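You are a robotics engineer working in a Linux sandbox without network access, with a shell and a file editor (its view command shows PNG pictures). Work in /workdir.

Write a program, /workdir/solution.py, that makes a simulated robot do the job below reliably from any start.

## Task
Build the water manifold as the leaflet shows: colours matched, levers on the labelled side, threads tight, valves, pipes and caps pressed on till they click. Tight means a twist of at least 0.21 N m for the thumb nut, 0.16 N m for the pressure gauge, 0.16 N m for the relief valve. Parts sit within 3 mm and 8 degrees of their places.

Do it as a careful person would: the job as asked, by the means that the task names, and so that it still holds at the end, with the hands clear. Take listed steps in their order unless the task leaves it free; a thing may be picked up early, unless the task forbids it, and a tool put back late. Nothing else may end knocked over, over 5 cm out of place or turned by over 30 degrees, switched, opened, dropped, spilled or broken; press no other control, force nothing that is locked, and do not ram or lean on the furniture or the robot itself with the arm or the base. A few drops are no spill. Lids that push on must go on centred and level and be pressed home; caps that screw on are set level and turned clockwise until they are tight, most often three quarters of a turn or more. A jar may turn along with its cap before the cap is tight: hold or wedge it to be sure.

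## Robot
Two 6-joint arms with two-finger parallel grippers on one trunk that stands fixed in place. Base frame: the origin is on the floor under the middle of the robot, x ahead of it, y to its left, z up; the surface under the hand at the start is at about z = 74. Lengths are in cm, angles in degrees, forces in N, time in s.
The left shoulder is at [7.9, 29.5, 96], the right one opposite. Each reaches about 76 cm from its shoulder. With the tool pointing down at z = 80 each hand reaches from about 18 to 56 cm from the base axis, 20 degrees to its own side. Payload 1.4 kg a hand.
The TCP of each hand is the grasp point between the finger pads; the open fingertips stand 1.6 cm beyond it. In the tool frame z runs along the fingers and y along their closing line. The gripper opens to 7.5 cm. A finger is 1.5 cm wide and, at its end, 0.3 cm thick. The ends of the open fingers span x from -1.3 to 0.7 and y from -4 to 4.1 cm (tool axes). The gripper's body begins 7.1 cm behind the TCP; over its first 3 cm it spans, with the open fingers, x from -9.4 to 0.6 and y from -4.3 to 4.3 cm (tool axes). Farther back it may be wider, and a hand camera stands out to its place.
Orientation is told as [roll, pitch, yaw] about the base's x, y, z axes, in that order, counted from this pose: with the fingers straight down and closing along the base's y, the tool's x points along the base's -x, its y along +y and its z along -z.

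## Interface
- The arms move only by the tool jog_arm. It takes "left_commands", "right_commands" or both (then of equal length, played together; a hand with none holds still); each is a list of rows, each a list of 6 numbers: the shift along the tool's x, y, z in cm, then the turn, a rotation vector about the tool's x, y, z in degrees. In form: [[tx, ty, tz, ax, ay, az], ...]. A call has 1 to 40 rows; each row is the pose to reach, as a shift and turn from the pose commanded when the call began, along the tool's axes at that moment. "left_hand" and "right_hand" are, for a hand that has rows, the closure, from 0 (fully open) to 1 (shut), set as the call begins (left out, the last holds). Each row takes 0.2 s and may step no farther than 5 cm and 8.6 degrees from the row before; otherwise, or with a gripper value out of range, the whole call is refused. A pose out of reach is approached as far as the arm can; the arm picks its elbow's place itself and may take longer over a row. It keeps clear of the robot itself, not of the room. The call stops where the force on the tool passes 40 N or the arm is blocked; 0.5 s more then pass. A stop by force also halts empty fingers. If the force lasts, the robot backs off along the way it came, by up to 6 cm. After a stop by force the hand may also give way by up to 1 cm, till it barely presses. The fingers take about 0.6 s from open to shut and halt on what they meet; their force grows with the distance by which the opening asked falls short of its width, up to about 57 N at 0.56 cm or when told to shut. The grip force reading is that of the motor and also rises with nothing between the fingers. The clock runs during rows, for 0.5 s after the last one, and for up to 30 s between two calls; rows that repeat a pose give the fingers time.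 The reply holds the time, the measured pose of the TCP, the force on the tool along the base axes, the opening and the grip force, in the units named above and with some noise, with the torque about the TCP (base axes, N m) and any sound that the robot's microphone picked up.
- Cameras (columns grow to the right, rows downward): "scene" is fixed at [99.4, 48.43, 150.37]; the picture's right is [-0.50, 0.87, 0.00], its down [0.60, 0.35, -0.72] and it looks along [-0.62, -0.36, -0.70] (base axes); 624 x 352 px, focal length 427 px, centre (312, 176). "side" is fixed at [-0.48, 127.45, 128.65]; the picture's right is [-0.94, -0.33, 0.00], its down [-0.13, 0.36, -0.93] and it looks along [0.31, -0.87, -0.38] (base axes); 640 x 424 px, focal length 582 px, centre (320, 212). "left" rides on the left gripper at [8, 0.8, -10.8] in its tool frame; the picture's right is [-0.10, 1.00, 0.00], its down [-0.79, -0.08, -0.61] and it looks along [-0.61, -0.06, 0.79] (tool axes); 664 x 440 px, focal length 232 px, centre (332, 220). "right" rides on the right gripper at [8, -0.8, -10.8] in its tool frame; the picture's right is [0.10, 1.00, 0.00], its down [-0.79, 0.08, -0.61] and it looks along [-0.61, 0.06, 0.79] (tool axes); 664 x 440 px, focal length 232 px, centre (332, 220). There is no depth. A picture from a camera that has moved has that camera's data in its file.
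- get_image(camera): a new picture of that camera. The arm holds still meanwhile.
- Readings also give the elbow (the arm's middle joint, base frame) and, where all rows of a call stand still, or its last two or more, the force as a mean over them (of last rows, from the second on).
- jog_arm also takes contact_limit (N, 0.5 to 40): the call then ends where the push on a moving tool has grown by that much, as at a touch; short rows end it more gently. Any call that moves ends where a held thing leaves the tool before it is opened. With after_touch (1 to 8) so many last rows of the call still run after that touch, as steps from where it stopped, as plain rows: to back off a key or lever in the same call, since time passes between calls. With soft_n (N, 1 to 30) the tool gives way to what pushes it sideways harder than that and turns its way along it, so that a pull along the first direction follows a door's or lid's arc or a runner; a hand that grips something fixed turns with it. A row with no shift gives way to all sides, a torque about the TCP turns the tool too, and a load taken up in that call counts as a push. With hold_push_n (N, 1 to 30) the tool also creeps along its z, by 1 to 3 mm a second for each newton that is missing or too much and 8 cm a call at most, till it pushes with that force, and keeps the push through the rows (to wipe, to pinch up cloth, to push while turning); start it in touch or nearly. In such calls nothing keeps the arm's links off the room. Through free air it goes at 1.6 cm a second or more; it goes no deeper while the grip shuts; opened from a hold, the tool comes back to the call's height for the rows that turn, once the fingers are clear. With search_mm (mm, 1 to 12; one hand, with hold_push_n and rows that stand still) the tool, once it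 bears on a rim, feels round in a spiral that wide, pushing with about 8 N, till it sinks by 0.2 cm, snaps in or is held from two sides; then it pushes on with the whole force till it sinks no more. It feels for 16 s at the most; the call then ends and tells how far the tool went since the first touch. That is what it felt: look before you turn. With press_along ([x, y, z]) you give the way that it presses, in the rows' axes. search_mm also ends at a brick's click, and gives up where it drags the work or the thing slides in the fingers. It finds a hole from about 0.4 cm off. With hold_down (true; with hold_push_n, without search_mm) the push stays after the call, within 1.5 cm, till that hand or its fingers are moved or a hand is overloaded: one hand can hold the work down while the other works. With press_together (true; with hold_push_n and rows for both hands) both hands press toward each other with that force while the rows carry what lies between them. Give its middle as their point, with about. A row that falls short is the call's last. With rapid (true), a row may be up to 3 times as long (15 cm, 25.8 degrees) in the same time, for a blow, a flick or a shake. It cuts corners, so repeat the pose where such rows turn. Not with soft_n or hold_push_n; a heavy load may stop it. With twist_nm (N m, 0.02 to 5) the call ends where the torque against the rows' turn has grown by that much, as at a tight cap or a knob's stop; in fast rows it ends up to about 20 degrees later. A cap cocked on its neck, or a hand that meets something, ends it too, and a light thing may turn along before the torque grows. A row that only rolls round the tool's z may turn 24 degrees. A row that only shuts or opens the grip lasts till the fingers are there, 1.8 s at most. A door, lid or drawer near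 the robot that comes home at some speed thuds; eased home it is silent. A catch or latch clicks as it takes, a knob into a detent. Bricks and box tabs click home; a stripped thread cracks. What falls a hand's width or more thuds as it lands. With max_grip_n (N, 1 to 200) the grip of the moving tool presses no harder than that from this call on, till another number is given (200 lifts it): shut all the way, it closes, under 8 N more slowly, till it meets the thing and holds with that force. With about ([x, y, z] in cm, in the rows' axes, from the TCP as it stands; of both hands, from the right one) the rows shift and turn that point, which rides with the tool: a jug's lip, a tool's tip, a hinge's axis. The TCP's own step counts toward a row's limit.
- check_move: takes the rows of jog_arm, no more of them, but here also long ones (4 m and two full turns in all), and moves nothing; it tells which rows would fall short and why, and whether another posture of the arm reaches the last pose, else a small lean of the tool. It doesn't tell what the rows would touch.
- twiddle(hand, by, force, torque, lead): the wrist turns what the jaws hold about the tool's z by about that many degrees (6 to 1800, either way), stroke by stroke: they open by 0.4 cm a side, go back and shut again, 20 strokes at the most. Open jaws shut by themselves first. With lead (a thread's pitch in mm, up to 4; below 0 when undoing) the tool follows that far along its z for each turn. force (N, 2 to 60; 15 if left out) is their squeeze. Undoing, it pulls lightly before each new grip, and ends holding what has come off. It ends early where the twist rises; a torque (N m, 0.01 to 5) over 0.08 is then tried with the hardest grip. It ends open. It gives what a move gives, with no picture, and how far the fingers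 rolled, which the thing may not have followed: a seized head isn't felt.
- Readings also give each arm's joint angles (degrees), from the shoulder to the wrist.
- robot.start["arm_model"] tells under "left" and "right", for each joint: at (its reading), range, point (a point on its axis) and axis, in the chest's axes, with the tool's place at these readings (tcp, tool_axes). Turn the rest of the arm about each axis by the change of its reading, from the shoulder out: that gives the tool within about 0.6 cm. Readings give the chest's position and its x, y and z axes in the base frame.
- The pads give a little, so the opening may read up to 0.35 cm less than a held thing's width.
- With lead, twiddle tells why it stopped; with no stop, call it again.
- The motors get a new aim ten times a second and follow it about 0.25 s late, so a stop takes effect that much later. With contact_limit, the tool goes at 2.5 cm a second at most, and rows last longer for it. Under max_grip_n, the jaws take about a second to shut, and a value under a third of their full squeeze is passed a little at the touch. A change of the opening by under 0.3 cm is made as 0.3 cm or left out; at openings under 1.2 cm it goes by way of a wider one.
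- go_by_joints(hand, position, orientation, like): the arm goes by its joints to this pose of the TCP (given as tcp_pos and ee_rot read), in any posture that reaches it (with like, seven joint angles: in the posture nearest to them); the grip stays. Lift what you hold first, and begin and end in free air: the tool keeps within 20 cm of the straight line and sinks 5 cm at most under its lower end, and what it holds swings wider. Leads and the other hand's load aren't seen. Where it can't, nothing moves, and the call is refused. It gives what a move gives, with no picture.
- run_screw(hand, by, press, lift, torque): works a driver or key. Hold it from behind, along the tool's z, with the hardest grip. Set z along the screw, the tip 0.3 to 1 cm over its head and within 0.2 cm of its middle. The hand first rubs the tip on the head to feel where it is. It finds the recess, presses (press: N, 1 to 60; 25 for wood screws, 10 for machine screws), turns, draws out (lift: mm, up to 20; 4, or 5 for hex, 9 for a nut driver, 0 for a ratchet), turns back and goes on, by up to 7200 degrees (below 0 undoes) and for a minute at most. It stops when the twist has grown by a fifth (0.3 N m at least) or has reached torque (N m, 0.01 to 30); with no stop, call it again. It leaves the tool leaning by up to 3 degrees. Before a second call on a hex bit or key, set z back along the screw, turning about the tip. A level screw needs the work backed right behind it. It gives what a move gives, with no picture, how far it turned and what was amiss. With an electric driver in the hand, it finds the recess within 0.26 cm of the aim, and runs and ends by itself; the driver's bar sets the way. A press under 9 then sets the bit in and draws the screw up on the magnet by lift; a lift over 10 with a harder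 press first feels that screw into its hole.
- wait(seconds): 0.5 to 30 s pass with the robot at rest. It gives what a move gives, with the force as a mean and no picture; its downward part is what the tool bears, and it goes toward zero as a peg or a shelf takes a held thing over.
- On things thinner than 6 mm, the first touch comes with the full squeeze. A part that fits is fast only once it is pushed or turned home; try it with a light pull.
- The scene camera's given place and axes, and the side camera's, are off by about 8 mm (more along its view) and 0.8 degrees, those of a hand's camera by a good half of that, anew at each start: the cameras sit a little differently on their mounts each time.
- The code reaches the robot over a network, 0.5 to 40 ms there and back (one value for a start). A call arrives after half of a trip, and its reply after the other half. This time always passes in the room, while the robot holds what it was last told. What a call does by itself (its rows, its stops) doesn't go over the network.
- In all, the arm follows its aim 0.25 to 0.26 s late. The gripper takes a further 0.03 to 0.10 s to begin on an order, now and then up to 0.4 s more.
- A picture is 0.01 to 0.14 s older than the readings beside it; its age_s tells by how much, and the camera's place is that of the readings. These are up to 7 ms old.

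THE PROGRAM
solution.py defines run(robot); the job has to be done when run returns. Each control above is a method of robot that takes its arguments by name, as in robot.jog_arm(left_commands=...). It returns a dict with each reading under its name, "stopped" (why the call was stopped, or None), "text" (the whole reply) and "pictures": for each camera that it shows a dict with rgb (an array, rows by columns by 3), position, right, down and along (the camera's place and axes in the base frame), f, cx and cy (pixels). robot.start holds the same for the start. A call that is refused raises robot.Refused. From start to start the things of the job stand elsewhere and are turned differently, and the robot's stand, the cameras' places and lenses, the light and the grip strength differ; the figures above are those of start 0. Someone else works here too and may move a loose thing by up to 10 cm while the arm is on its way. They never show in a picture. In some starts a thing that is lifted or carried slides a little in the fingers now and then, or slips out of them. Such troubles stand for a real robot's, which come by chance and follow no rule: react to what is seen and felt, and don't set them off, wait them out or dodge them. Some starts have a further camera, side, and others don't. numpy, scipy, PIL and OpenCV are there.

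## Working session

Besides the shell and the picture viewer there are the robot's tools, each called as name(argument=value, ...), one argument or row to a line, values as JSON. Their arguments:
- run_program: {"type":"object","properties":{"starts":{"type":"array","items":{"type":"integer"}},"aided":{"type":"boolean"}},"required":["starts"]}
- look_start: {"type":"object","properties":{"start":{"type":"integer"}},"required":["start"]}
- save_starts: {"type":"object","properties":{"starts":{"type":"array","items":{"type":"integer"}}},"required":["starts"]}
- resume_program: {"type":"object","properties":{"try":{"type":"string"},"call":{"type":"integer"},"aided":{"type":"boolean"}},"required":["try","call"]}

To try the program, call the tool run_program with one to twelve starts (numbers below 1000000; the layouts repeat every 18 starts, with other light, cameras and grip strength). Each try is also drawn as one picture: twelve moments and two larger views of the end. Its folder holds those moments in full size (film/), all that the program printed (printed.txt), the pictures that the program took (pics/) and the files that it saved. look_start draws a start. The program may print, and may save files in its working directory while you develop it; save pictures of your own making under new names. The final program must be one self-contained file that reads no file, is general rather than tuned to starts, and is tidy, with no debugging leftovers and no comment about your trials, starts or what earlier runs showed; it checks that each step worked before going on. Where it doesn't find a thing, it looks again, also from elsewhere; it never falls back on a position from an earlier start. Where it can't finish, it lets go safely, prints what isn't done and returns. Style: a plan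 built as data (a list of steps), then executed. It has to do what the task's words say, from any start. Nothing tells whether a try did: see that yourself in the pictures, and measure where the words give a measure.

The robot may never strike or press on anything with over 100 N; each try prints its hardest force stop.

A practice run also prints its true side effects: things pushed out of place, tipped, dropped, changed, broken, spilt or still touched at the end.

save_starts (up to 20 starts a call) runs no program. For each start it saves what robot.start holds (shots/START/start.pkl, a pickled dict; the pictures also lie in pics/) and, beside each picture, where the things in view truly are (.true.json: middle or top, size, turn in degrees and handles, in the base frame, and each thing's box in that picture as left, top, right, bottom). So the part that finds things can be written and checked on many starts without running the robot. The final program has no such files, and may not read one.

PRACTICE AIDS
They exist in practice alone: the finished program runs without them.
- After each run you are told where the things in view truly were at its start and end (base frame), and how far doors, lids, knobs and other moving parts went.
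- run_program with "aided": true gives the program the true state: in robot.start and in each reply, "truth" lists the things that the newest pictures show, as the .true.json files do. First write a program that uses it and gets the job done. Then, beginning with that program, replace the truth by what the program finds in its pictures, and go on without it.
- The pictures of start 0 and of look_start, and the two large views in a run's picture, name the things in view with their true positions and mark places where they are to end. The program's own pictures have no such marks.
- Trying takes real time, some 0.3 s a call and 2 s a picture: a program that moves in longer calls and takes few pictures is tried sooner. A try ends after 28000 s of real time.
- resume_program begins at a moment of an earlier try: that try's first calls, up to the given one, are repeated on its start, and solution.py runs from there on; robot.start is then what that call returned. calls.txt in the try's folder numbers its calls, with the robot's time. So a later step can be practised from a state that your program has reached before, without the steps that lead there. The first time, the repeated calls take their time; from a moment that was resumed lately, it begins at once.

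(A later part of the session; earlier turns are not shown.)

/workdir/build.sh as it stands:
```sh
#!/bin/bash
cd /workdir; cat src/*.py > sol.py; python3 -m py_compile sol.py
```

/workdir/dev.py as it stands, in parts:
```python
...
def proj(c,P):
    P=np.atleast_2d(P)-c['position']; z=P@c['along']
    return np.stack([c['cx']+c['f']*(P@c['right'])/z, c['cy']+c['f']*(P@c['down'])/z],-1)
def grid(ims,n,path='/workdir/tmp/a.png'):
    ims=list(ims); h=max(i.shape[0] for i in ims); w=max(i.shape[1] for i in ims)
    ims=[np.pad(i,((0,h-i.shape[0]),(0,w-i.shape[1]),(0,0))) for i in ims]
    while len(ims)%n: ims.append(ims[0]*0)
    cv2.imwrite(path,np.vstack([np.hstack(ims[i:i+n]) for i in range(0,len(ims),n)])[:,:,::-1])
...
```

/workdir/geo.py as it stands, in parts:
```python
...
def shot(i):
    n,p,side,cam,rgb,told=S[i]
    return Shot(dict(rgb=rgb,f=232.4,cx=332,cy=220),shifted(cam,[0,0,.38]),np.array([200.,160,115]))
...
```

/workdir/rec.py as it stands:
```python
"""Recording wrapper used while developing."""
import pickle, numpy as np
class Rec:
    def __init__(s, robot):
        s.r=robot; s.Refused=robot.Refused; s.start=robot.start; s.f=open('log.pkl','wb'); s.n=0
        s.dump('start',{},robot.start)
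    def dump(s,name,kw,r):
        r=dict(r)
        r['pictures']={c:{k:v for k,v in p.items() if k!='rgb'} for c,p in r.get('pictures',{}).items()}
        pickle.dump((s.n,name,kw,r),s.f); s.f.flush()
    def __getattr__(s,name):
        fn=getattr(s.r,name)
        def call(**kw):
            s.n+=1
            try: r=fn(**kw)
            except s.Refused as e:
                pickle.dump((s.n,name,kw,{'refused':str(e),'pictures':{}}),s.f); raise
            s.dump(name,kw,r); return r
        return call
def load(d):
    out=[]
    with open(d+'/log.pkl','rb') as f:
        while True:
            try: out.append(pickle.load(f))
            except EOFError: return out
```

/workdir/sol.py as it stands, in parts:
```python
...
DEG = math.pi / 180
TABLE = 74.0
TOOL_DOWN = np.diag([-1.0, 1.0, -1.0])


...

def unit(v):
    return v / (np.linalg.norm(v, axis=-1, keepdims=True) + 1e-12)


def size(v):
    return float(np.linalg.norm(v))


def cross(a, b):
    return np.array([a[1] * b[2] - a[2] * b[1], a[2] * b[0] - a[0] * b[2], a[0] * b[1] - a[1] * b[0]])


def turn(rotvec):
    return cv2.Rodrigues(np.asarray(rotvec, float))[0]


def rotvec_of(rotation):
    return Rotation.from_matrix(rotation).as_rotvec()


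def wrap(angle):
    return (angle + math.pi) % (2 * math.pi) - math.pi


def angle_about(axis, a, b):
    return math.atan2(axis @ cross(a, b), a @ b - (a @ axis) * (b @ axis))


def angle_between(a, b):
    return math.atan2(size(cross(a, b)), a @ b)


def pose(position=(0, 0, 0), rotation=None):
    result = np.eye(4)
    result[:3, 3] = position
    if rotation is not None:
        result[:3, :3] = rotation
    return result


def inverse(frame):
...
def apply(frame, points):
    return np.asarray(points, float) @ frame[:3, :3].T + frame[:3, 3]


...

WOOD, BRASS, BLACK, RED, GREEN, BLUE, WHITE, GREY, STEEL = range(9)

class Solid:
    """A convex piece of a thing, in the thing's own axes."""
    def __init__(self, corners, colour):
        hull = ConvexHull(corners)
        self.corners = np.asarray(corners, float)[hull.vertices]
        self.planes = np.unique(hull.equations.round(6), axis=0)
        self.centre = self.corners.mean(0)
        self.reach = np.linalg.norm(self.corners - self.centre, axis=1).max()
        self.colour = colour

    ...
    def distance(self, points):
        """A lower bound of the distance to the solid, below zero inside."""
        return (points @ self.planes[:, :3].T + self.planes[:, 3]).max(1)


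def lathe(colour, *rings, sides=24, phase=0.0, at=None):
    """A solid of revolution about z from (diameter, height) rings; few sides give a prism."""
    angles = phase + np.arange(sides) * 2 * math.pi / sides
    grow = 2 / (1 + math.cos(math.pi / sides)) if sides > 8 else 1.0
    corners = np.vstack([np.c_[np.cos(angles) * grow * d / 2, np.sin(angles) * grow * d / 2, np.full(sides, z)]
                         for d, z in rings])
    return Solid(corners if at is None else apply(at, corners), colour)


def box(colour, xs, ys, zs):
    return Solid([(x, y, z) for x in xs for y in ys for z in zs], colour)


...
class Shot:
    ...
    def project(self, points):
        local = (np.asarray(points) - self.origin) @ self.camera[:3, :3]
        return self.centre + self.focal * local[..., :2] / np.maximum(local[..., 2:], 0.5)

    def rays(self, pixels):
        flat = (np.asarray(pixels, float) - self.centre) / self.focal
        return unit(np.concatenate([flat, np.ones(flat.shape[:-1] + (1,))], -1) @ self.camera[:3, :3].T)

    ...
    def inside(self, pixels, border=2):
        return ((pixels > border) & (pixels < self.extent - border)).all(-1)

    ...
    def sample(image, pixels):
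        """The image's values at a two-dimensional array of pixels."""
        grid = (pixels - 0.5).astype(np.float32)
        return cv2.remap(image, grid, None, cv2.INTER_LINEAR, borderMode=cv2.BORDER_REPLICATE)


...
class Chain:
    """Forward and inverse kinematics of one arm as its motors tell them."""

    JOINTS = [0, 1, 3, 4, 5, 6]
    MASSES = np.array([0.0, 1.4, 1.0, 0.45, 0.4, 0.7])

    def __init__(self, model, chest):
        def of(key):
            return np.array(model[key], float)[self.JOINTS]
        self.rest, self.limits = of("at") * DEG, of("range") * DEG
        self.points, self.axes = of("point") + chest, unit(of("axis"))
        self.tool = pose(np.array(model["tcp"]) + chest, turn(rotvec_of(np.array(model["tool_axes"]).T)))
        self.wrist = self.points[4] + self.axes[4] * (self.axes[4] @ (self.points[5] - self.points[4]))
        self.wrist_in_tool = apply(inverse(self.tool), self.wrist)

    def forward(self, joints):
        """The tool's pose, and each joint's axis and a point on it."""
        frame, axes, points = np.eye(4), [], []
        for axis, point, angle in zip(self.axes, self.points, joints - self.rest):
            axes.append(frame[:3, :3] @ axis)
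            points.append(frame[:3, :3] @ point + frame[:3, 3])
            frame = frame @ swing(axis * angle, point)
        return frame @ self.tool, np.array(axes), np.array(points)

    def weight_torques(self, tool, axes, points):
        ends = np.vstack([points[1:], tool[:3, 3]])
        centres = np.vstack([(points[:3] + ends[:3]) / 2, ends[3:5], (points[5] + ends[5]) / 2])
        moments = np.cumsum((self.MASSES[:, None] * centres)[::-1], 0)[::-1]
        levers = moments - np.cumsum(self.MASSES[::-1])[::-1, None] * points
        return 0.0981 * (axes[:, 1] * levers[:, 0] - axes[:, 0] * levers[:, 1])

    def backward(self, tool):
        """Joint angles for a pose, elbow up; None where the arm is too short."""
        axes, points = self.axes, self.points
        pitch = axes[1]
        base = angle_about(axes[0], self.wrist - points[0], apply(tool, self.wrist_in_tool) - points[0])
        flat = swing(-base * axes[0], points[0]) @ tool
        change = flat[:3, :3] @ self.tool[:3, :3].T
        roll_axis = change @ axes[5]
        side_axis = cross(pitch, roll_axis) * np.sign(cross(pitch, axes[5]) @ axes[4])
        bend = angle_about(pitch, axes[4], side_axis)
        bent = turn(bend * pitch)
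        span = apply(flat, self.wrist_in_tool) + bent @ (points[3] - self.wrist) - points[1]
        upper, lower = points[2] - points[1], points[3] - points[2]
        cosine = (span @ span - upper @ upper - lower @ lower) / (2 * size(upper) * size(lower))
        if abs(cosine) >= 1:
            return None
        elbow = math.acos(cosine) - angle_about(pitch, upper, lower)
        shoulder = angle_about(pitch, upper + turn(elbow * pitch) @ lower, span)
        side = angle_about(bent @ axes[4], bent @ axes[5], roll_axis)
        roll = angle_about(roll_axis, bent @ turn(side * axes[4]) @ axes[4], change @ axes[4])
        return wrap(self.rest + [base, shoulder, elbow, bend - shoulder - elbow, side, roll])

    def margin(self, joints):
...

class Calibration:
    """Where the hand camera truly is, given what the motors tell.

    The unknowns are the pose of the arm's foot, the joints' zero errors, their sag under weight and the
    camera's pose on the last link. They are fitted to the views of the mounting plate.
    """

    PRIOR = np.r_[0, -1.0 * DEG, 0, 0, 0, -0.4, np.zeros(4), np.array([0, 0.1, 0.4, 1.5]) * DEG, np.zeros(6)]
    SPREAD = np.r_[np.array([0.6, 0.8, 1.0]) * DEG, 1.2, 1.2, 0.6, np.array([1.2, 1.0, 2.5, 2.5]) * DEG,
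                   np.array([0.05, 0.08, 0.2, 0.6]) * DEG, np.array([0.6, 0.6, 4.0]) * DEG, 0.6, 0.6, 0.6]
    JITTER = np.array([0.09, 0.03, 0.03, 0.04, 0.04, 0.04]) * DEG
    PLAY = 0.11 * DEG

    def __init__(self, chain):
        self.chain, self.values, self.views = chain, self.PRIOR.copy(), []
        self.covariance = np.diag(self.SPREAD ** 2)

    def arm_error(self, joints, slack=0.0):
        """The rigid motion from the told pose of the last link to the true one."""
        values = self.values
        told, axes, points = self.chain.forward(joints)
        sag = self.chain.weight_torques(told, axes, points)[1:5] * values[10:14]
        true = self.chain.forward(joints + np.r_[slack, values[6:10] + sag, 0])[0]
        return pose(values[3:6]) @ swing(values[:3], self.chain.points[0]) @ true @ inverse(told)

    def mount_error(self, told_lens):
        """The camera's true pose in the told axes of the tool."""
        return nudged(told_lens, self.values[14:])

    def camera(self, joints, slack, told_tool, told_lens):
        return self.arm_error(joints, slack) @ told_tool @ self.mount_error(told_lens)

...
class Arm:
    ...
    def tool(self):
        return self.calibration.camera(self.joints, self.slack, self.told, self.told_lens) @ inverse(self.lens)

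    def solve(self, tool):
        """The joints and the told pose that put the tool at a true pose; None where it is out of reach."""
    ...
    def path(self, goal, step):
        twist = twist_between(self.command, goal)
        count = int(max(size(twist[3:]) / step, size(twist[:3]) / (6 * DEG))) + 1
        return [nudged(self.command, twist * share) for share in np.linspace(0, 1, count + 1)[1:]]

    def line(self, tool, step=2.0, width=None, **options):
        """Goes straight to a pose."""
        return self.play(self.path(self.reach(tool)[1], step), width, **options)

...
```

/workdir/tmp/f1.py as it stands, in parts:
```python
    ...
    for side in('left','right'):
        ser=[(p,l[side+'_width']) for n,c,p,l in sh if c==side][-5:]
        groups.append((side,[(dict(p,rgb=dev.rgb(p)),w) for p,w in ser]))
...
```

View /workdir/tmp/a.png

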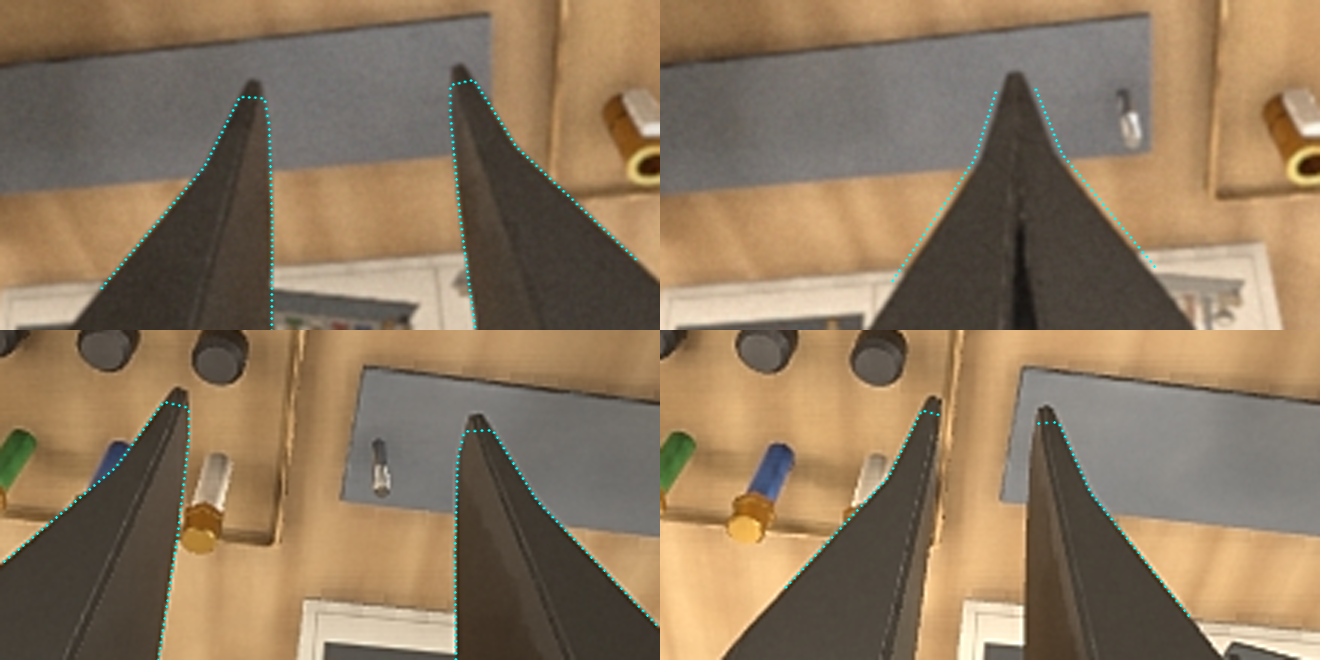

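```bash
cd /workdir && sed -i 's/^P0=.*/P0=np.array([[-4,0.15,-2.24],[-2,0,-.02],[-.6,0,1.55],[.5,0,1.55],[.5,.22,1.55],[.53,.75,-1.15],[.54,1.85,-3.8]])/; s/for n,c,p,l in sh if c==side\]\[-5:\]/for n,c,p,l in sh if c==side][-5:]; del ser[3]/' tmp/f1.py && ./py tmp/f1.py | tail -n +3
```

```text
6 0.15160837652936254
4 0.10096613074503713
3 0.09345008048555514
2 0.08798036954205893
1.5 0.08467025731626432
[[-4.     0.153 -2.182  0.001  0.007  0.078]
 [-2.     0.016  0.043  0.001  0.006  0.069]
 [-0.61   0.003  1.599  0.044  0.008  0.058]
 [ 0.417  0.016  1.623  0.046  0.011  0.063]
 [ 0.498  0.256  1.638  0.041  0.008  0.058]
 [ 0.501  0.749 -1.12   0.039  0.007  0.053]
 [ 0.517  1.851 -3.8    0.04   0.025  0.001]]
[[ 0.533 -0.446 -0.327 -0.065 -0.518  0.448]
 [-0.036  0.073 -0.166 -0.309 -0.051  0.405]
 [ 0.275 -0.017 -0.237 -0.569  0.046  0.152]
 [-0.367 -0.234  0.276 -0.263  0.108 -0.039]
 [ 0.077  0.038 -0.363 -0.225 -0.728  0.197]
 [ 0.232 -0.087  0.096  0.897 -0.222 -0.632]
 [ 0.567 -0.346 -0.295 -0.075 -0.506  0.427]
 [ 0.     0.038 -0.083 -0.303 -0.029  0.408]]
std [0.279 0.23  0.204 0.383 0.298 0.372] mean l [ 0.028 -0.054 -0.073 -0.061 -0.071  0.082] mean r [ 0.058  0.015  0.05  -0.077 -0.191 -0.106]
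calib [array([ 0.616, -0.522,  2.848,  0.103,  0.185,  0.494]), array([ 0.115,  0.207, -1.268, -0.245, -0.146,  0.518])]
```

```bash
cd /workdir
cat > tmp/v4.py <<'E'
import pickle,numpy as np,cv2,dev
ims=[]
for k in range(18):
    st=pickle.load(open(f'shots/{k}/start.pkl','rb')); c=st['pictures']['scene']; c={a:np.array(b) for a,b in c.items()}
    import json; pl=json.load(open(f'shots/{k}/pics/000_scene.true.json'))['things'][0]['centre']
    xs,ys=np.meshgrid(pl[0]+45-np.arange(250)*.32,pl[1]+70-np.arange(438)*.32,indexing='ij')
    q=dev.proj(c,np.c_[xs.ravel(),ys.ravel(),np.full(xs.size,74)]).reshape(250,438,2).astype('f4')
    im=cv2.remap(c['rgb'],q,None,cv2.INTER_LINEAR); cv2.putText(im,str(k),(4,16),0,.6,(255,0,255),2)
    cv2.line(im,(0,int(35/.32)),(438,int(35/.32)),(0,255,255),1)
    ims.append(im)
dev.grid(ims[:15],3)
E
./py tmp/v4.py
```

```text
(no output)
```

View /workdir/tmp/a.png

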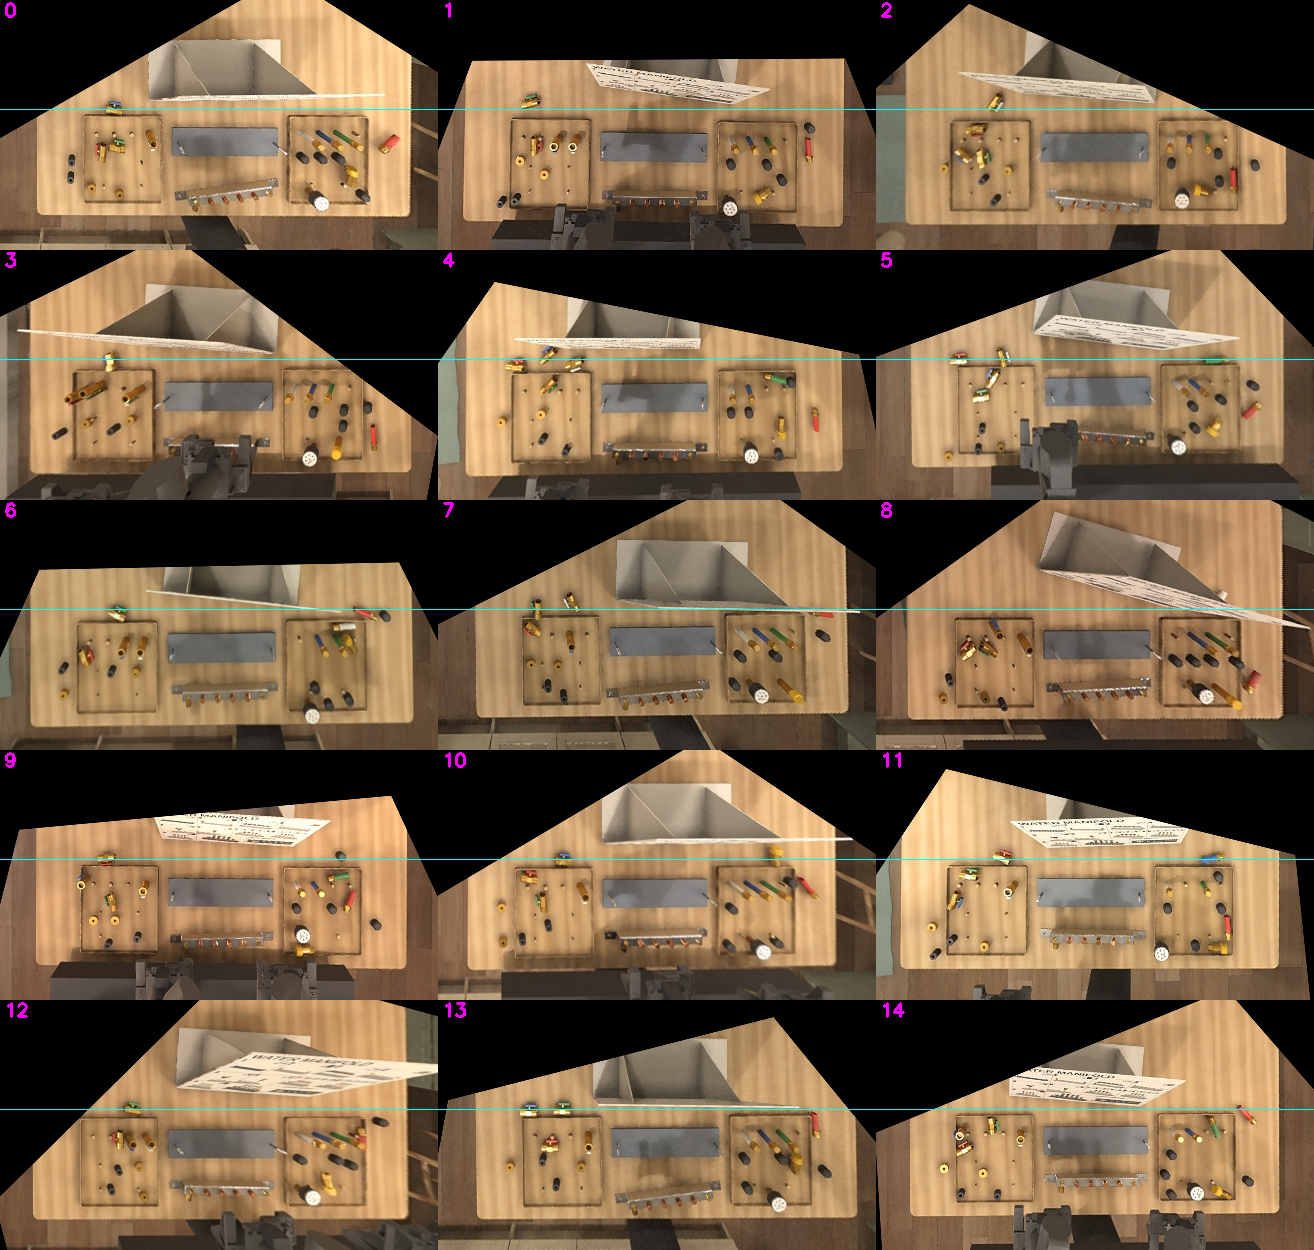

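```bash
cd /workdir && cat > tmp/v5.py <<'E'
import pickle,numpy as np,cv2,dev
from sol import *
ims=[]
for k in (0,2,5,7,8,11,12,14,16):
    st=pickle.load(open(f'shots/{k}/start.pkl','rb'))
    if 'side' not in st['pictures']: continue
    c=st['pictures']['side']; c={a:np.array(b) for a,b in c.items()}
    side='left' if c['position'][1]>0 else 'right'
    T=pose(st[side+'_tcp_pos'],Rotation.from_euler('xyz',st[side+'_ee_rot'],degrees=True).as_matrix()@TOOL_DOWN)
    xs,zs=np.meshgrid(13-np.arange(420)/15,-32+np.arange(540)/15)
    q=dev.proj(c,apply(T,np.c_[xs.ravel(),0*xs.ravel(),zs.ravel()])).reshape(540,420,2).astype('f4')-.5
    im=cv2.remap(c['rgb'],q,None,cv2.INTER_CUBIC); im=(255*(im/255.)**.6).astype('u1')
    for x in range(-12,13,4):
        for z in range(-32,4,4): cv2.circle(im,((13-x)*15,(z+32)*15),2+2*(x==0 and z==0),(0,255,255),-1)
    print(k,c['position']); ims.append(im)
dev.grid(ims[:3],3)
E
./py tmp/v5.py
```

```text
0 [ -0.48 127.45 128.65]
2 [ -7.5  137.14 200.1 ]
5 [-33.79 126.98 215.22]
7 [  8.96  24.49 182.89]
8 [ 37.81  81.9  143.56]
11 [ -3.45  73.09 197.45]
12 [ -8.67  36.79 210.75]
14 [-38.75 -70.54 232.25]
16 [-51.82  81.98 216.07]
```

View /workdir/tmp/a.png

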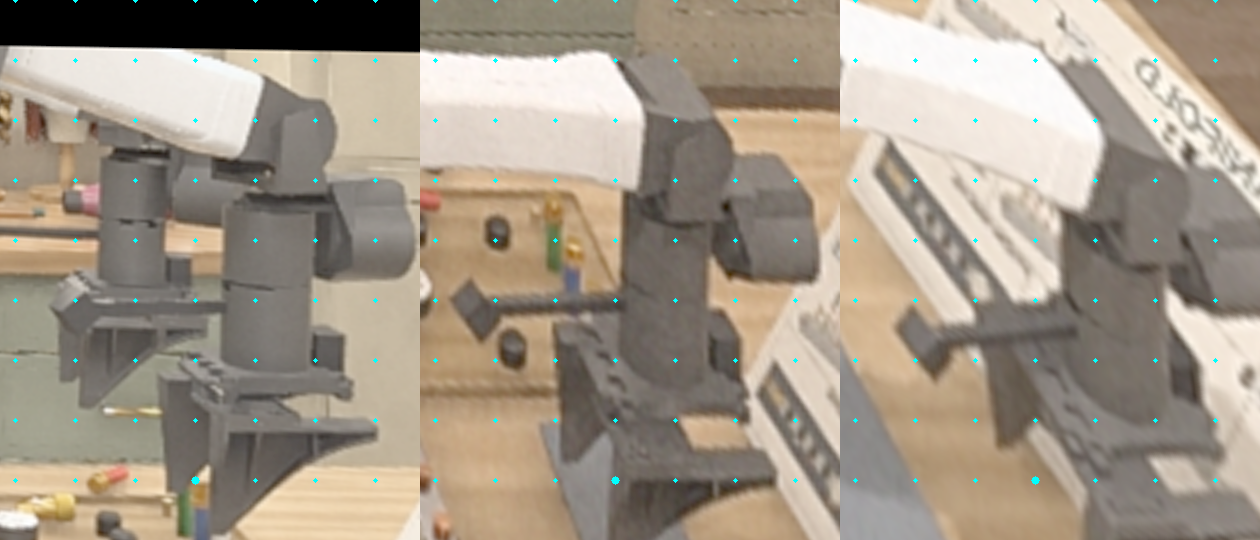

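```bash
cd /workdir && cp -r src tmp/src_old && cp sol.py tmp/sol_old.py && python3 - <<'E'
import re
s=open('src/10_geometry.py').read()
a=s.index('def unit(v):')
s=s[:a]+'''def unit(v):
    return v / (np.linalg.norm(v, axis=-1, keepdims=True) + 1e-12)


def size(v):
    return float(np.linalg.norm(v))


def dot(a, b):
    return (a * b).sum(-1)


def turn(rotvec):
    """The rotation matrices of one rotation vector or of an array of them."""
    rotvec = np.asarray(rotvec, float)
    angle = np.linalg.norm(rotvec, axis=-1)[..., None, None]
    skew = np.tensordot(unit(rotvec), CROSS, 1)
    return np.eye(3) + np.sin(angle) * skew + (1 - np.cos(angle)) * skew @ skew


def about(axis, angles):
    return turn(np.asarray(angles, float)[..., None] * axis)


def rotvec_of(rotation):
    return Rotation.from_matrix(rotation).as_rotvec()


def wrap(angle):
    return (angle + math.pi) % (2 * math.pi) - math.pi


def angle_about(axis, a, b):
    return np.arctan2(dot(axis, np.cross(a, b)), dot(a, b) - dot(a, axis) * dot(b, axis))


def angle_between(a, b):
    return np.arctan2(np.linalg.norm(np.cross(a, b), axis=-1), dot(a, b))


def pose(position=(0, 0, 0), rotation=np.eye(3)):
    result = np.zeros(np.broadcast_shapes(np.shape(position)[:-1], rotation.shape[:-2]) + (4, 4))
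    result[..., :3, :3], result[..., :3, 3], result[..., 3, 3] = rotation, position, 1
    return result


def turned(rotation, vector):
    return (rotation[..., :3, :3] @ np.asarray(vector, float)[..., None])[..., 0]


def inverse(frame):
    back = frame[..., :3, :3].swapaxes(-1, -2)
    return pose(-turned(back, frame[..., :3, 3]), back)


def apply(frame, points):
    """Many points through one frame, or one point through many frames."""
    if frame.ndim == 2:
        return np.asarray(points, float) @ frame[:3, :3].T + frame[:3, 3]
    return turned(frame, points) + frame[..., :3, 3]


def swing(rotation, pivot):
    """The rigid motion that turns about a point."""
    return pose(pivot - turned(rotation, pivot), rotation)


def shifted(frame, shift):
    return pose(shift) @ frame


def nudged(frame, twist):
    """The frame turned about its own origin by twist[:3] and shifted by twist[3:], in outer axes."""
    return pose(frame[:3, 3] + twist[..., 3:], turn(twist[..., :3]) @ frame[:3, :3])


def twist_between(start, end):
    return np.r_[rotvec_of(end[:3, :3] @ start[:3, :3].T), end[:3, 3] - start[:3, 3]]


def heading(frame):
    return math.atan2(frame[1, 0], frame[0, 0])


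def tool_pose(position, yaw=0.0, pitch=0.0, roll=0.0):
    """A pose of the tool; with all angles zero the fingers point down and close along y."""
    return pose(position, about(Z, yaw) @ about(Y, pitch) @ about(X, roll) @ TOOL_DOWN)


def combinations(*ranges):
    """Every combination of the ranges' values, as one flat array for each range."""
    return [values.ravel() for values in np.meshgrid(*ranges, indexing="ij")]


'''
s=s.replace('TOOL_DOWN = np.diag([-1.0, 1.0, -1.0])','TOOL_DOWN = np.diag([-1.0, 1.0, -1.0])\nCROSS = np.cross(np.eye(3)[:, None], np.eye(3)).swapaxes(1, 2)')
open('src/10_geometry.py','w').write(s)

s=open('src/20_solids.py').read()
s=s.replace('WOOD, BRASS, BLACK, RED, GREEN, BLUE, WHITE, GREY, STEEL = range(9)','WOOD, BRASS, BLACK, RED, GREEN, BLUE, WHITE, GREY, STEEL, COPPER, YELLOW = range(11)')
s=s.replace('''        self.corners = np.asarray(corners, float)[hull.vertices]
''','''        self.corners, self.faces = hull.points[hull.vertices], hull.points[hull.simplices]
''')
s=s.replace('''        return (points @ self.planes[:, :3].T + self.planes[:, 3]).max(1)
''','''        return (points @ self.planes[:, :3].T + self.planes[:, 3]).max(1)

    def skin(self, spacing):
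        """Points that cover the surface, the corners first."""
        points = [self.corners]
        for face in self.faces:
            count = int(2 * np.ptp(face, axis=0).max() / spacing) + 1
            a, b = combinations(range(count + 1), range(count + 1))
            points.append(np.c_[a, b, count - a - b][a + b <= count] @ face / count)
        points = np.vstack(points)
        return points[np.unique(np.floor(points / spacing), axis=0, return_index=True)[1]]
''')
open('src/20_solids.py','w').write(s)

s=open('src/40_arm.py').read()
a=s.index('    def forward(self'); b=s.index('class Calibration')
s=s[:a]+'''    def forward(self, joints):
        """The tool's pose, and each joint's axis and a point on it."""
        motions = swing(about(self.axes, joints - self.rest), self.points)
        for k in range(1, 6):
            motions[..., k, :, :] = motions[..., k - 1, :, :] @ motions[..., k, :, :]
        return motions[..., 5, :, :] @ self.tool, turned(motions, self.axes), apply(motions, self.points)

    def weight_torques(self, tool, axes, points):
        moments = self.SHARES @ np.concatenate([points, tool[..., None, :3, 3]], -2)
        levers = moments - self.SHARES.sum(1)[:, None] * points
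        return 0.0981 * (axes[..., 1] * levers[..., 0] - axes[..., 0] * levers[..., 1])

    def backward(self, tool):
        """Joint angles for a pose, elbow up; NaN where the arm is too short."""
        axes, points = self.axes, self.points
        pitch = axes[1]
        base = angle_about(axes[0], self.wrist - points[0], apply(tool, self.wrist_in_tool) - points[0])
        flat = swing(about(axes[0], -base), points[0]) @ tool
        change = flat[..., :3, :3] @ self.tool[:3, :3].T
        roll_axis = change @ axes[5]
        side_axis = np.cross(pitch, roll_axis) * np.sign(np.cross(pitch, axes[5]) @ axes[4])
        bend = angle_about(pitch, axes[4], side_axis)
        bent = about(pitch, bend)
        span = apply(flat, self.wrist_in_tool) + bent @ (points[3] - self.wrist) - points[1]
        upper, lower = points[2] - points[1], points[3] - points[2]
        cosine = (dot(span, span) - upper @ upper - lower @ lower) / (2 * size(upper) * size(lower))
        elbow = np.arccos(np.where(abs(cosine) < 1, cosine, np.nan)) - angle_about(pitch, upper, lower)
        shoulder = angle_about(pitch, upper + about(pitch, elbow) @ lower, span)
        side = angle_about(bent @ axes[4], bent @ axes[5], roll_axis)
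        roll = angle_about(roll_axis, bent @ axes[4], change @ axes[4])
        return wrap(self.rest + np.stack([base, shoulder, elbow, bend - shoulder - elbow, side, roll], -1))

    def margin(self, joints):
        """How far the joints stay from their limits; below zero where they cannot be taken."""
        return np.nan_to_num(np.minimum(joints - self.limits[:, 0], self.limits[:, 1] - joints).min(-1), nan=-1.0)


'''+s[b:]
s=s.replace('''    MASSES = np.array([0.0, 1.4, 1.0, 0.45, 0.4, 0.7])
''','''    MASSES = np.array([[0, 0, 0, 0, 0, 0, 0], [0, 0.7, 0.7, 0, 0, 0, 0], [0, 0, 0.5, 0.5, 0, 0, 0],
                       [0, 0, 0, 0, 0.45, 0, 0], [0, 0, 0, 0, 0, 0.4, 0], [0, 0, 0, 0, 0, 0.35, 0.35]])
    SHARES = np.cumsum(MASSES[::-1], 0)[::-1]
''')
a=s.index('        values = self.values\n        told, axes'); b=s.index('    def mount_error')
s=s[:a]+'''        values = self.values
        told, axes, points = self.chain.forward(joints)
        bent = joints + np.r_[slack, values[6:10], 0]
        bent[..., 1:5] += self.chain.weight_torques(told, axes, points)[..., 1:5] * values[10:14]
        foot = pose(values[3:6]) @ swing(turn(values[:3]), self.chain.points[0])
        return foot @ self.chain.forward(bent)[0] @ inverse(told)

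'''+s[b:]
s=s.replace("SPREAD = np.r_[np.array([0.6, 0.8, 1.0]) * DEG, 1.2, 1.2, 0.6,","SPREAD = np.r_[np.array([0.6, 0.8, 3.0]) * DEG, 2.5, 2.5, 0.6,").replace("PRIOR = np.r_[0, -1.0 * DEG, 0, 0, 0, -0.4,","PRIOR = np.r_[0, -1.0 * DEG, 0, 0, 0, 0,")
open('src/40_arm.py','w').write(s)
E
cat > src/25_parts.py <<'E'
# ---------------------------------------------------------------- the things of the job and the hand

@dataclass
class Grip:
    """A place at which the fingers may take a part."""
    height: float
    width: float
    depth: float
    turns: tuple = tuple(range(0, 360, 15))
    offset: float = 0.0
    cost: float = 0.0


@dataclass(eq=False)
class Kind:
    """A sort of part. Its z axis points up once it is fitted, and its origin is the middle of its foot."""
    name: str
    solids: list
    grips: list = ()
    rests: list = ()
    keyed: bool = False

    def __post_init__(self):
        corners = np.vstack([solid.corners for solid in self.solids])
        self.height = corners[:, 2].max()
        self.middle = Z * self.height / 2
        self.reach = np.linalg.norm(corners - self.middle, axis=1).max()
        self.skin = np.vstack([solid.skin(max(0.6, self.reach / 20)) for solid in self.solids])
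        rotations = [about(Y, tilt * DEG) @ about(Z, spin * DEG) for tilt, spin in [(0, 0), *self.rests]]
        self.rests = [pose(-turned(rotation, self.middle) * [1, 1, 0] - Z * (corners @ rotation[2]).min(), rotation)
                      for rotation in rotations]


PLATE_LENGTH, PLATE_WIDTH, PLATE_TOP, STUD_TOP, STUD_SPAN = 33.6, 9.0, 0.8, 5.5, 15.21
TAB, BAR_TOP, PORT_TOP, STUB_TOP, STUB_SPAN = 0.42, 2.8, 4.3, 4.0, 11.28
PORTS = np.array([1.5, 0.5, -0.5, -1.5]) * 4.505
LABELLED = {"blue": BLUE, "red": RED, "white": WHITE, "green": GREEN}
FACETS = tuple(range(0, 360, 15))

PLATE = [box(GREY, (-PLATE_WIDTH / 2, PLATE_WIDTH / 2), (-PLATE_LENGTH / 2, PLATE_LENGTH / 2), (0.4, PLATE_TOP))]
STUDS = [lathe(STEEL, (0.78, PLATE_TOP), (0.78, STUD_TOP), sides=12, at=pose(Y * y)) for y in (STUD_SPAN, -STUD_SPAN)]
INLET = pose((0, 11.3, 1.3), about(Y, -90 * DEG))

BAR = Kind("manifold bar", [
    box(STEEL, (-1.25, 1.25), (-12.86, 12.86), (0, BAR_TOP)),
    box(STEEL, (-1.25, 1.25), (-16.6, 16.6), (0, TAB)),
    lathe(BRASS, (2.15, 1.25), (2.15, 2.1), sides=6, phase=30 * DEG, at=INLET),
    lathe(BRASS, (1.72, 2.1), (1.72, 3.68), (1.52, 3.78), at=INLET),
    *[lathe(BRASS, (1.08, BAR_TOP), (1.08, STUB_TOP - 0.08), (0.92, STUB_TOP), at=pose(Y * y))
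      for y in (STUB_SPAN, -STUB_SPAN)],
    *[lathe(COPPER, (1.47, BAR_TOP), (1.47, PORT_TOP - 0.08), (1.31, PORT_TOP), at=pose(Y * y)) for y in PORTS]],
    [Grip(1.6, 2.5, 0.5, (90, 270))], keyed=True)
SPACER = Kind("spacer sleeve", [lathe(BLACK, (2.17, 0), (2.17, 2.2))], [Grip(1.3, 2.2, 0.8)], [(90, 0)])
NUT = Kind("thumb nut", [lathe(BRASS, (2.76, 0.58), (2.76, 1.6), sides=12), lathe(BRASS, (1.6, 0), (1.6, 0.58))],
           [Grip(1.1, 2.7, 1.0)], [(180, 0)])
GAUGE = Kind("pressure gauge", [
    lathe(BLACK, (4.25, 2.4), (4.55, 2.55), (4.55, 4.1), (4.35, 4.4), sides=32),
    lathe(WHITE, (4.07, 4.3), (4.07, 4.42), sides=32),
    lathe(BRASS, (2.08, 0), (2.08, 2.4), sides=6)], [Grip(3.4, 4.55, 0.6)], [(180, 0), (60, 0)])
RELIEF = Kind("relief valve", [
    lathe(BRASS, (2.08, 0), (2.08, 1.5), sides=6),
    lathe(BRASS, (2.19, 1.5), (2.19, 3.8)),
    lathe(YELLOW, (2.75, 3.8), (2.75, 5.28), (2.16, 5.58))], [Grip(4.5, 2.75, 0.7)], [(83.6, 0)])
CAP = Kind("test cap", [lathe(BLACK, (2.66, 0), (2.66, 1.84), (2.0, 2.2))], [Grip(1.1, 2.66, 0.9)],
           [(90, 0), (180, 0)])
VALVES = {name: Kind(f"{name} lever valve", [
    lathe(BRASS, (2.34, 0), (2.34, 5.0)),
    box(colour, (-2.25, -1.65), (-0.57, 0.57), (1.39, 4.5))],
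    [Grip(3.7, 2.34, 0.5, (0, 180)), Grip(3.2, 3.42, 0.5, (90, 270), -0.54)], [(90, 74), (90, -74)], keyed=True)
    for name, colour in LABELLED.items()}
PIPES = {name: Kind(f"{name} pipe", [
    lathe(colour, (1.55, 0), (1.55, 5.0)),
    lathe(BRASS, (2.26, 5.0), (2.26, 5.55), sides=6),
    lathe(BRASS, (1.8, 5.55), (1.8, 6.8), (1.6, 6.9))], [Grip(5.3, 2.0, 0.7), Grip(3.5, 1.55, 0.7)], [(88, 30)])
    for name, colour in LABELLED.items()}
STOCK = {BAR: 1, SPACER: 2, NUT: 2, GAUGE: 1, RELIEF: 1, CAP: 4,
         **{kind: 1 for kind in [*VALVES.values(), *PIPES.values()]}}

OPEN, FINGERTIP = 7.5, 1.62
FINGER_CUTS = [(FINGERTIP, -0.56, 0.25, 0.25), (-1.12, -2.98, 0.75, 0.4), (-3.8, -6.0, 1.85, 0.8),
               (-5.2, -9.4, 2.5, 1.2), (-6.4, -9.4, 3.0, 1.5)]
FINGER = [Solid([corner for z, back, front_y, back_y in cuts
                 for corner in [(0.55, 0, z), (0.55, front_y, z), (back, 0, z), (back, back_y, z)]], BLACK)
          for cuts in zip(FINGER_CUTS, FINGER_CUTS[1:])]
PALM = [box(BLACK, (-9.4, 0.7), (-4.8, 4.8), (-9.0, -6.4))]
MIRROR = np.diag([1.0, -1.0, 1.0, 1.0])


def hand_bodies(width):
    """The fingers and the gripper's body in the tool's axes."""
    return [(FINGER, pose(Y * width / 2)), (FINGER, MIRROR @ pose(Y * width / 2)), (PALM, np.eye(4))]


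def balls(points, radius):
    return np.c_[points, np.full(len(points), radius)]


FINGER_BALLS = np.vstack([balls(solid.skin(spacing), radius) for solid, spacing, radius
                          in zip(FINGER, (0.5, 0.8, 1.2, 1.2), (0.0, 0.15, 0.3, 0.3))])
BODY_BALLS = np.vstack([balls(PALM[0].skin(1.6), 0.5), balls([(-4.4, 0, z) for z in (-11, -14, -17)], 3.8),
                        balls([(x, 0, -11.7) for x in (0, 2, 4, 6)], 1.5), balls([(8.7, 0, -11.6)], 2.7)])


def hand_balls(width):
    """Balls that cover the hand, as rows of place and radius in the tool's axes."""
    finger = FINGER_BALLS + [0, width / 2, 0, 0]
    return np.vstack([finger, finger * [1, -1, 1, 1], BODY_BALLS])


E
./build.sh; cat > tmp/t1.py <<'E'
from sol import *
import pickle,time,importlib.util,sys
sys.path.insert(0,'tmp'); import sol_old
st=pickle.load(open('shots/0/start.pkl','rb'))
c=Chain(st['arm_model']['left'],np.array(st['chest position'])); o=sol_old.Chain(st['arm_model']['left'],np.array(st['chest position']))
q=c.rest+np.random.randn(5000,6)*.3
t=time.time(); T,a,p=c.forward(q); print(time.time()-t); t=time.time(); b=c.backward(T); print(time.time()-t, np.nanmedian(abs(b-q)),np.nanpercentile(abs(b-q),99))
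T1,a1,p1=o.forward(q[3]); print(abs(T1-T[3]).max(),abs(a1-a[3]).max(),abs(p1-p[3]).max(),o.weight_torques(T1,a1,p1),c.weight_torques(T,a,p)[3])
t=time.time(); [c.backward(c.forward(q[3])[0]) for _ in range(100)]; print((time.time()-t)*10,'ms')
print(len(hand_balls(3)),[(k.name,len(k.skin)) for k in STOCK][:8])
E
./py tmp/t1.py
```

```text
0.016646623611450195
0.009971857070922852 2.1699419749054982e-05 0.00013150344214293806
6.482636649707274e-11 2.9816010771455126e-12 6.912159733474255e-11 [ 0.          6.74589423  5.37367563  0.30185848  0.11640541 -0.01349276] [ 0.          6.74589423  5.37367563  0.30185848  0.11640541 -0.01349276]
0.36138057708740234 ms
527 [('manifold bar', 680), ('spacer sleeve', 56), ('thumb nut', 96), ('pressure gauge', 333), ('relief valve', 208), ('test cap', 88), ('blue lever valve', 140), ('red lever valve', 140)]
```

```bash
cd /workdir && cat > tmp/v6.py <<'E'
from geo import *
import itertools
ims=[]
def draw(im,pj,xs,ys,zs):
    C=list(itertools.product(xs,ys,zs))
    for a,b in itertools.combinations(C,2):
        if sum(u!=v for u,v in zip(a,b))==1:
            for t in np.linspace(0,1,40):
                q=pj(np.array(a)*t+np.array(b)*(1-t))
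                if abs(q).max()<3000: cv2.circle(im,(int(q[0]),int(q[1])),1,(0,255,255),-1)
B=((-10,13),(-42,42),(81,89.5))
for i in (76,32):
    sh=shot(i); im=(255*(sh.rgb/255)**.6).astype('u1'); draw(im,sh.project,*B); ims.append(im)
for k,n in((0,'scene'),(0,'side')):
    st=pickle.load(open(f'shots/{k}/start.pkl','rb')); c={a:np.array(b) for a,b in st['pictures'][n].items()}
    im=(255*(c['rgb']/255)**.6).astype('u1'); draw(im,lambda P:dev.proj(c,P)[0],*B); ims.append(im)
dev.grid(ims,2)
E
./py tmp/v6.py
```

```text
(no output)
```

View /workdir/tmp/a.png

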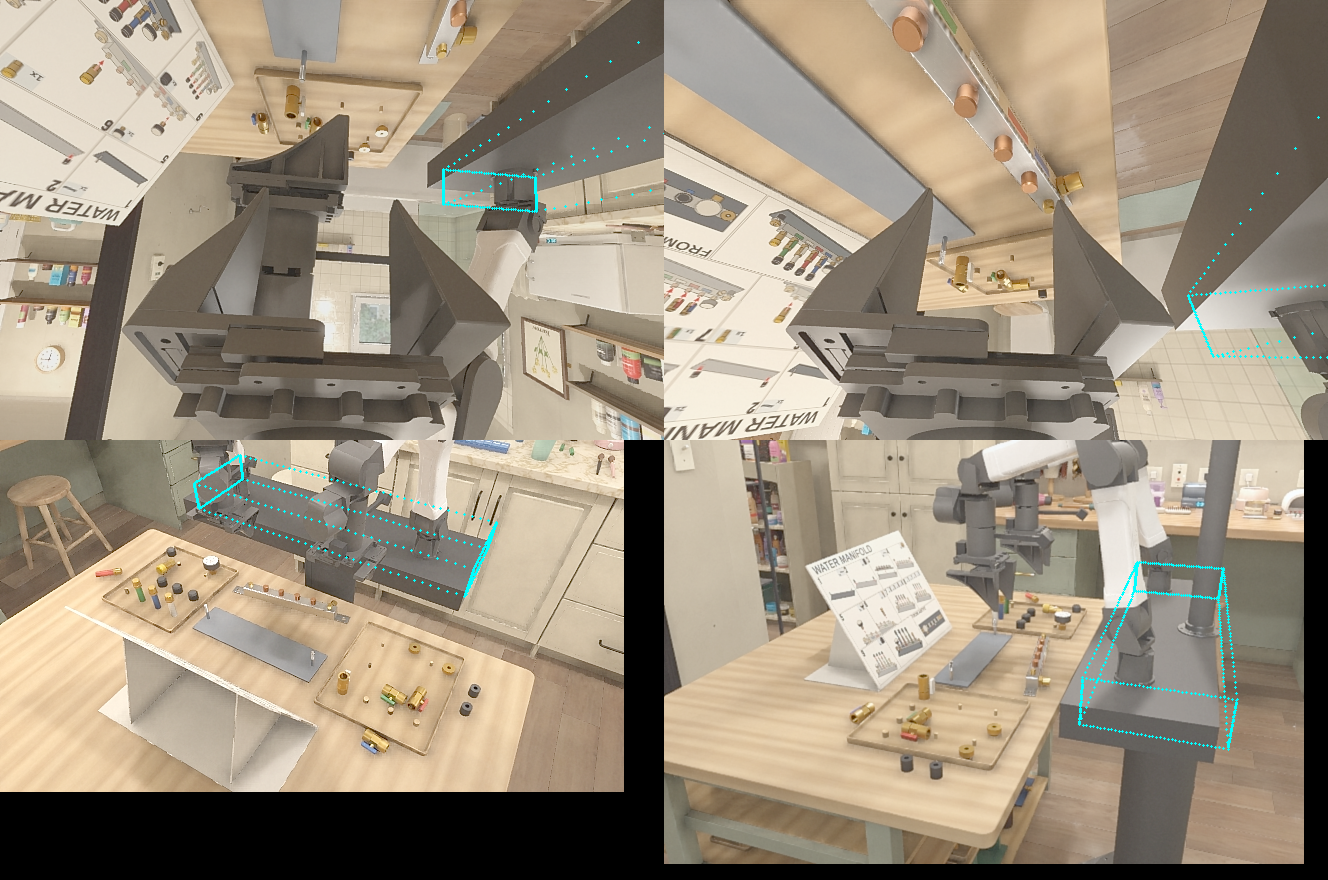

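```bash
cd /workdir && cat > tmp/g6.py <<'E'
from geo import *
def tri(obs):
    A=np.zeros((3,3));b=np.zeros(3)
    for i,u,v in obs:
        sh=shot(i); d=sh.rays(np.array([u+.5,v+.5])); M=np.eye(3)-np.outer(d,d); A+=M; b+=M@sh.origin
    return np.linalg.solve(A,b)
print('beam top',tri([(76,429,187),(32,511,330)]),'bottom',tri([(76,428,160),(32,499,290)]))
# orthophotos of the trays
def ortho(idx,x0,y0,z):
    xs,ys=np.meshgrid(x0-np.arange(660)/18,y0-np.arange(660)/18,indexing='ij'); P=np.dstack([xs,ys,np.full(xs.shape,z)])
    acc=[]
    for i in idx:
        sh=shot(i); q=sh.project(P); im=sh.sample(sh.rgb,q); ok=sh.inside(q)&((q[...,1]<195))&((P-sh.origin)@sh.camera[:3,2]>1)
        acc.append(np.where(ok[...,None],im,np.nan))
    return np.nan_to_num(np.nanmedian(acc,0)).astype('u1')
import warnings; warnings.simplefilter('ignore')
dev.grid([ortho(range(0,31),57,55,75.25),ortho(range(31,76),57,-10,75.25)],2)
E
./py tmp/g6.py
```

```text
beam top [16.465 41.857 85.892] bottom [16.206 42.665 79.21 ]
```

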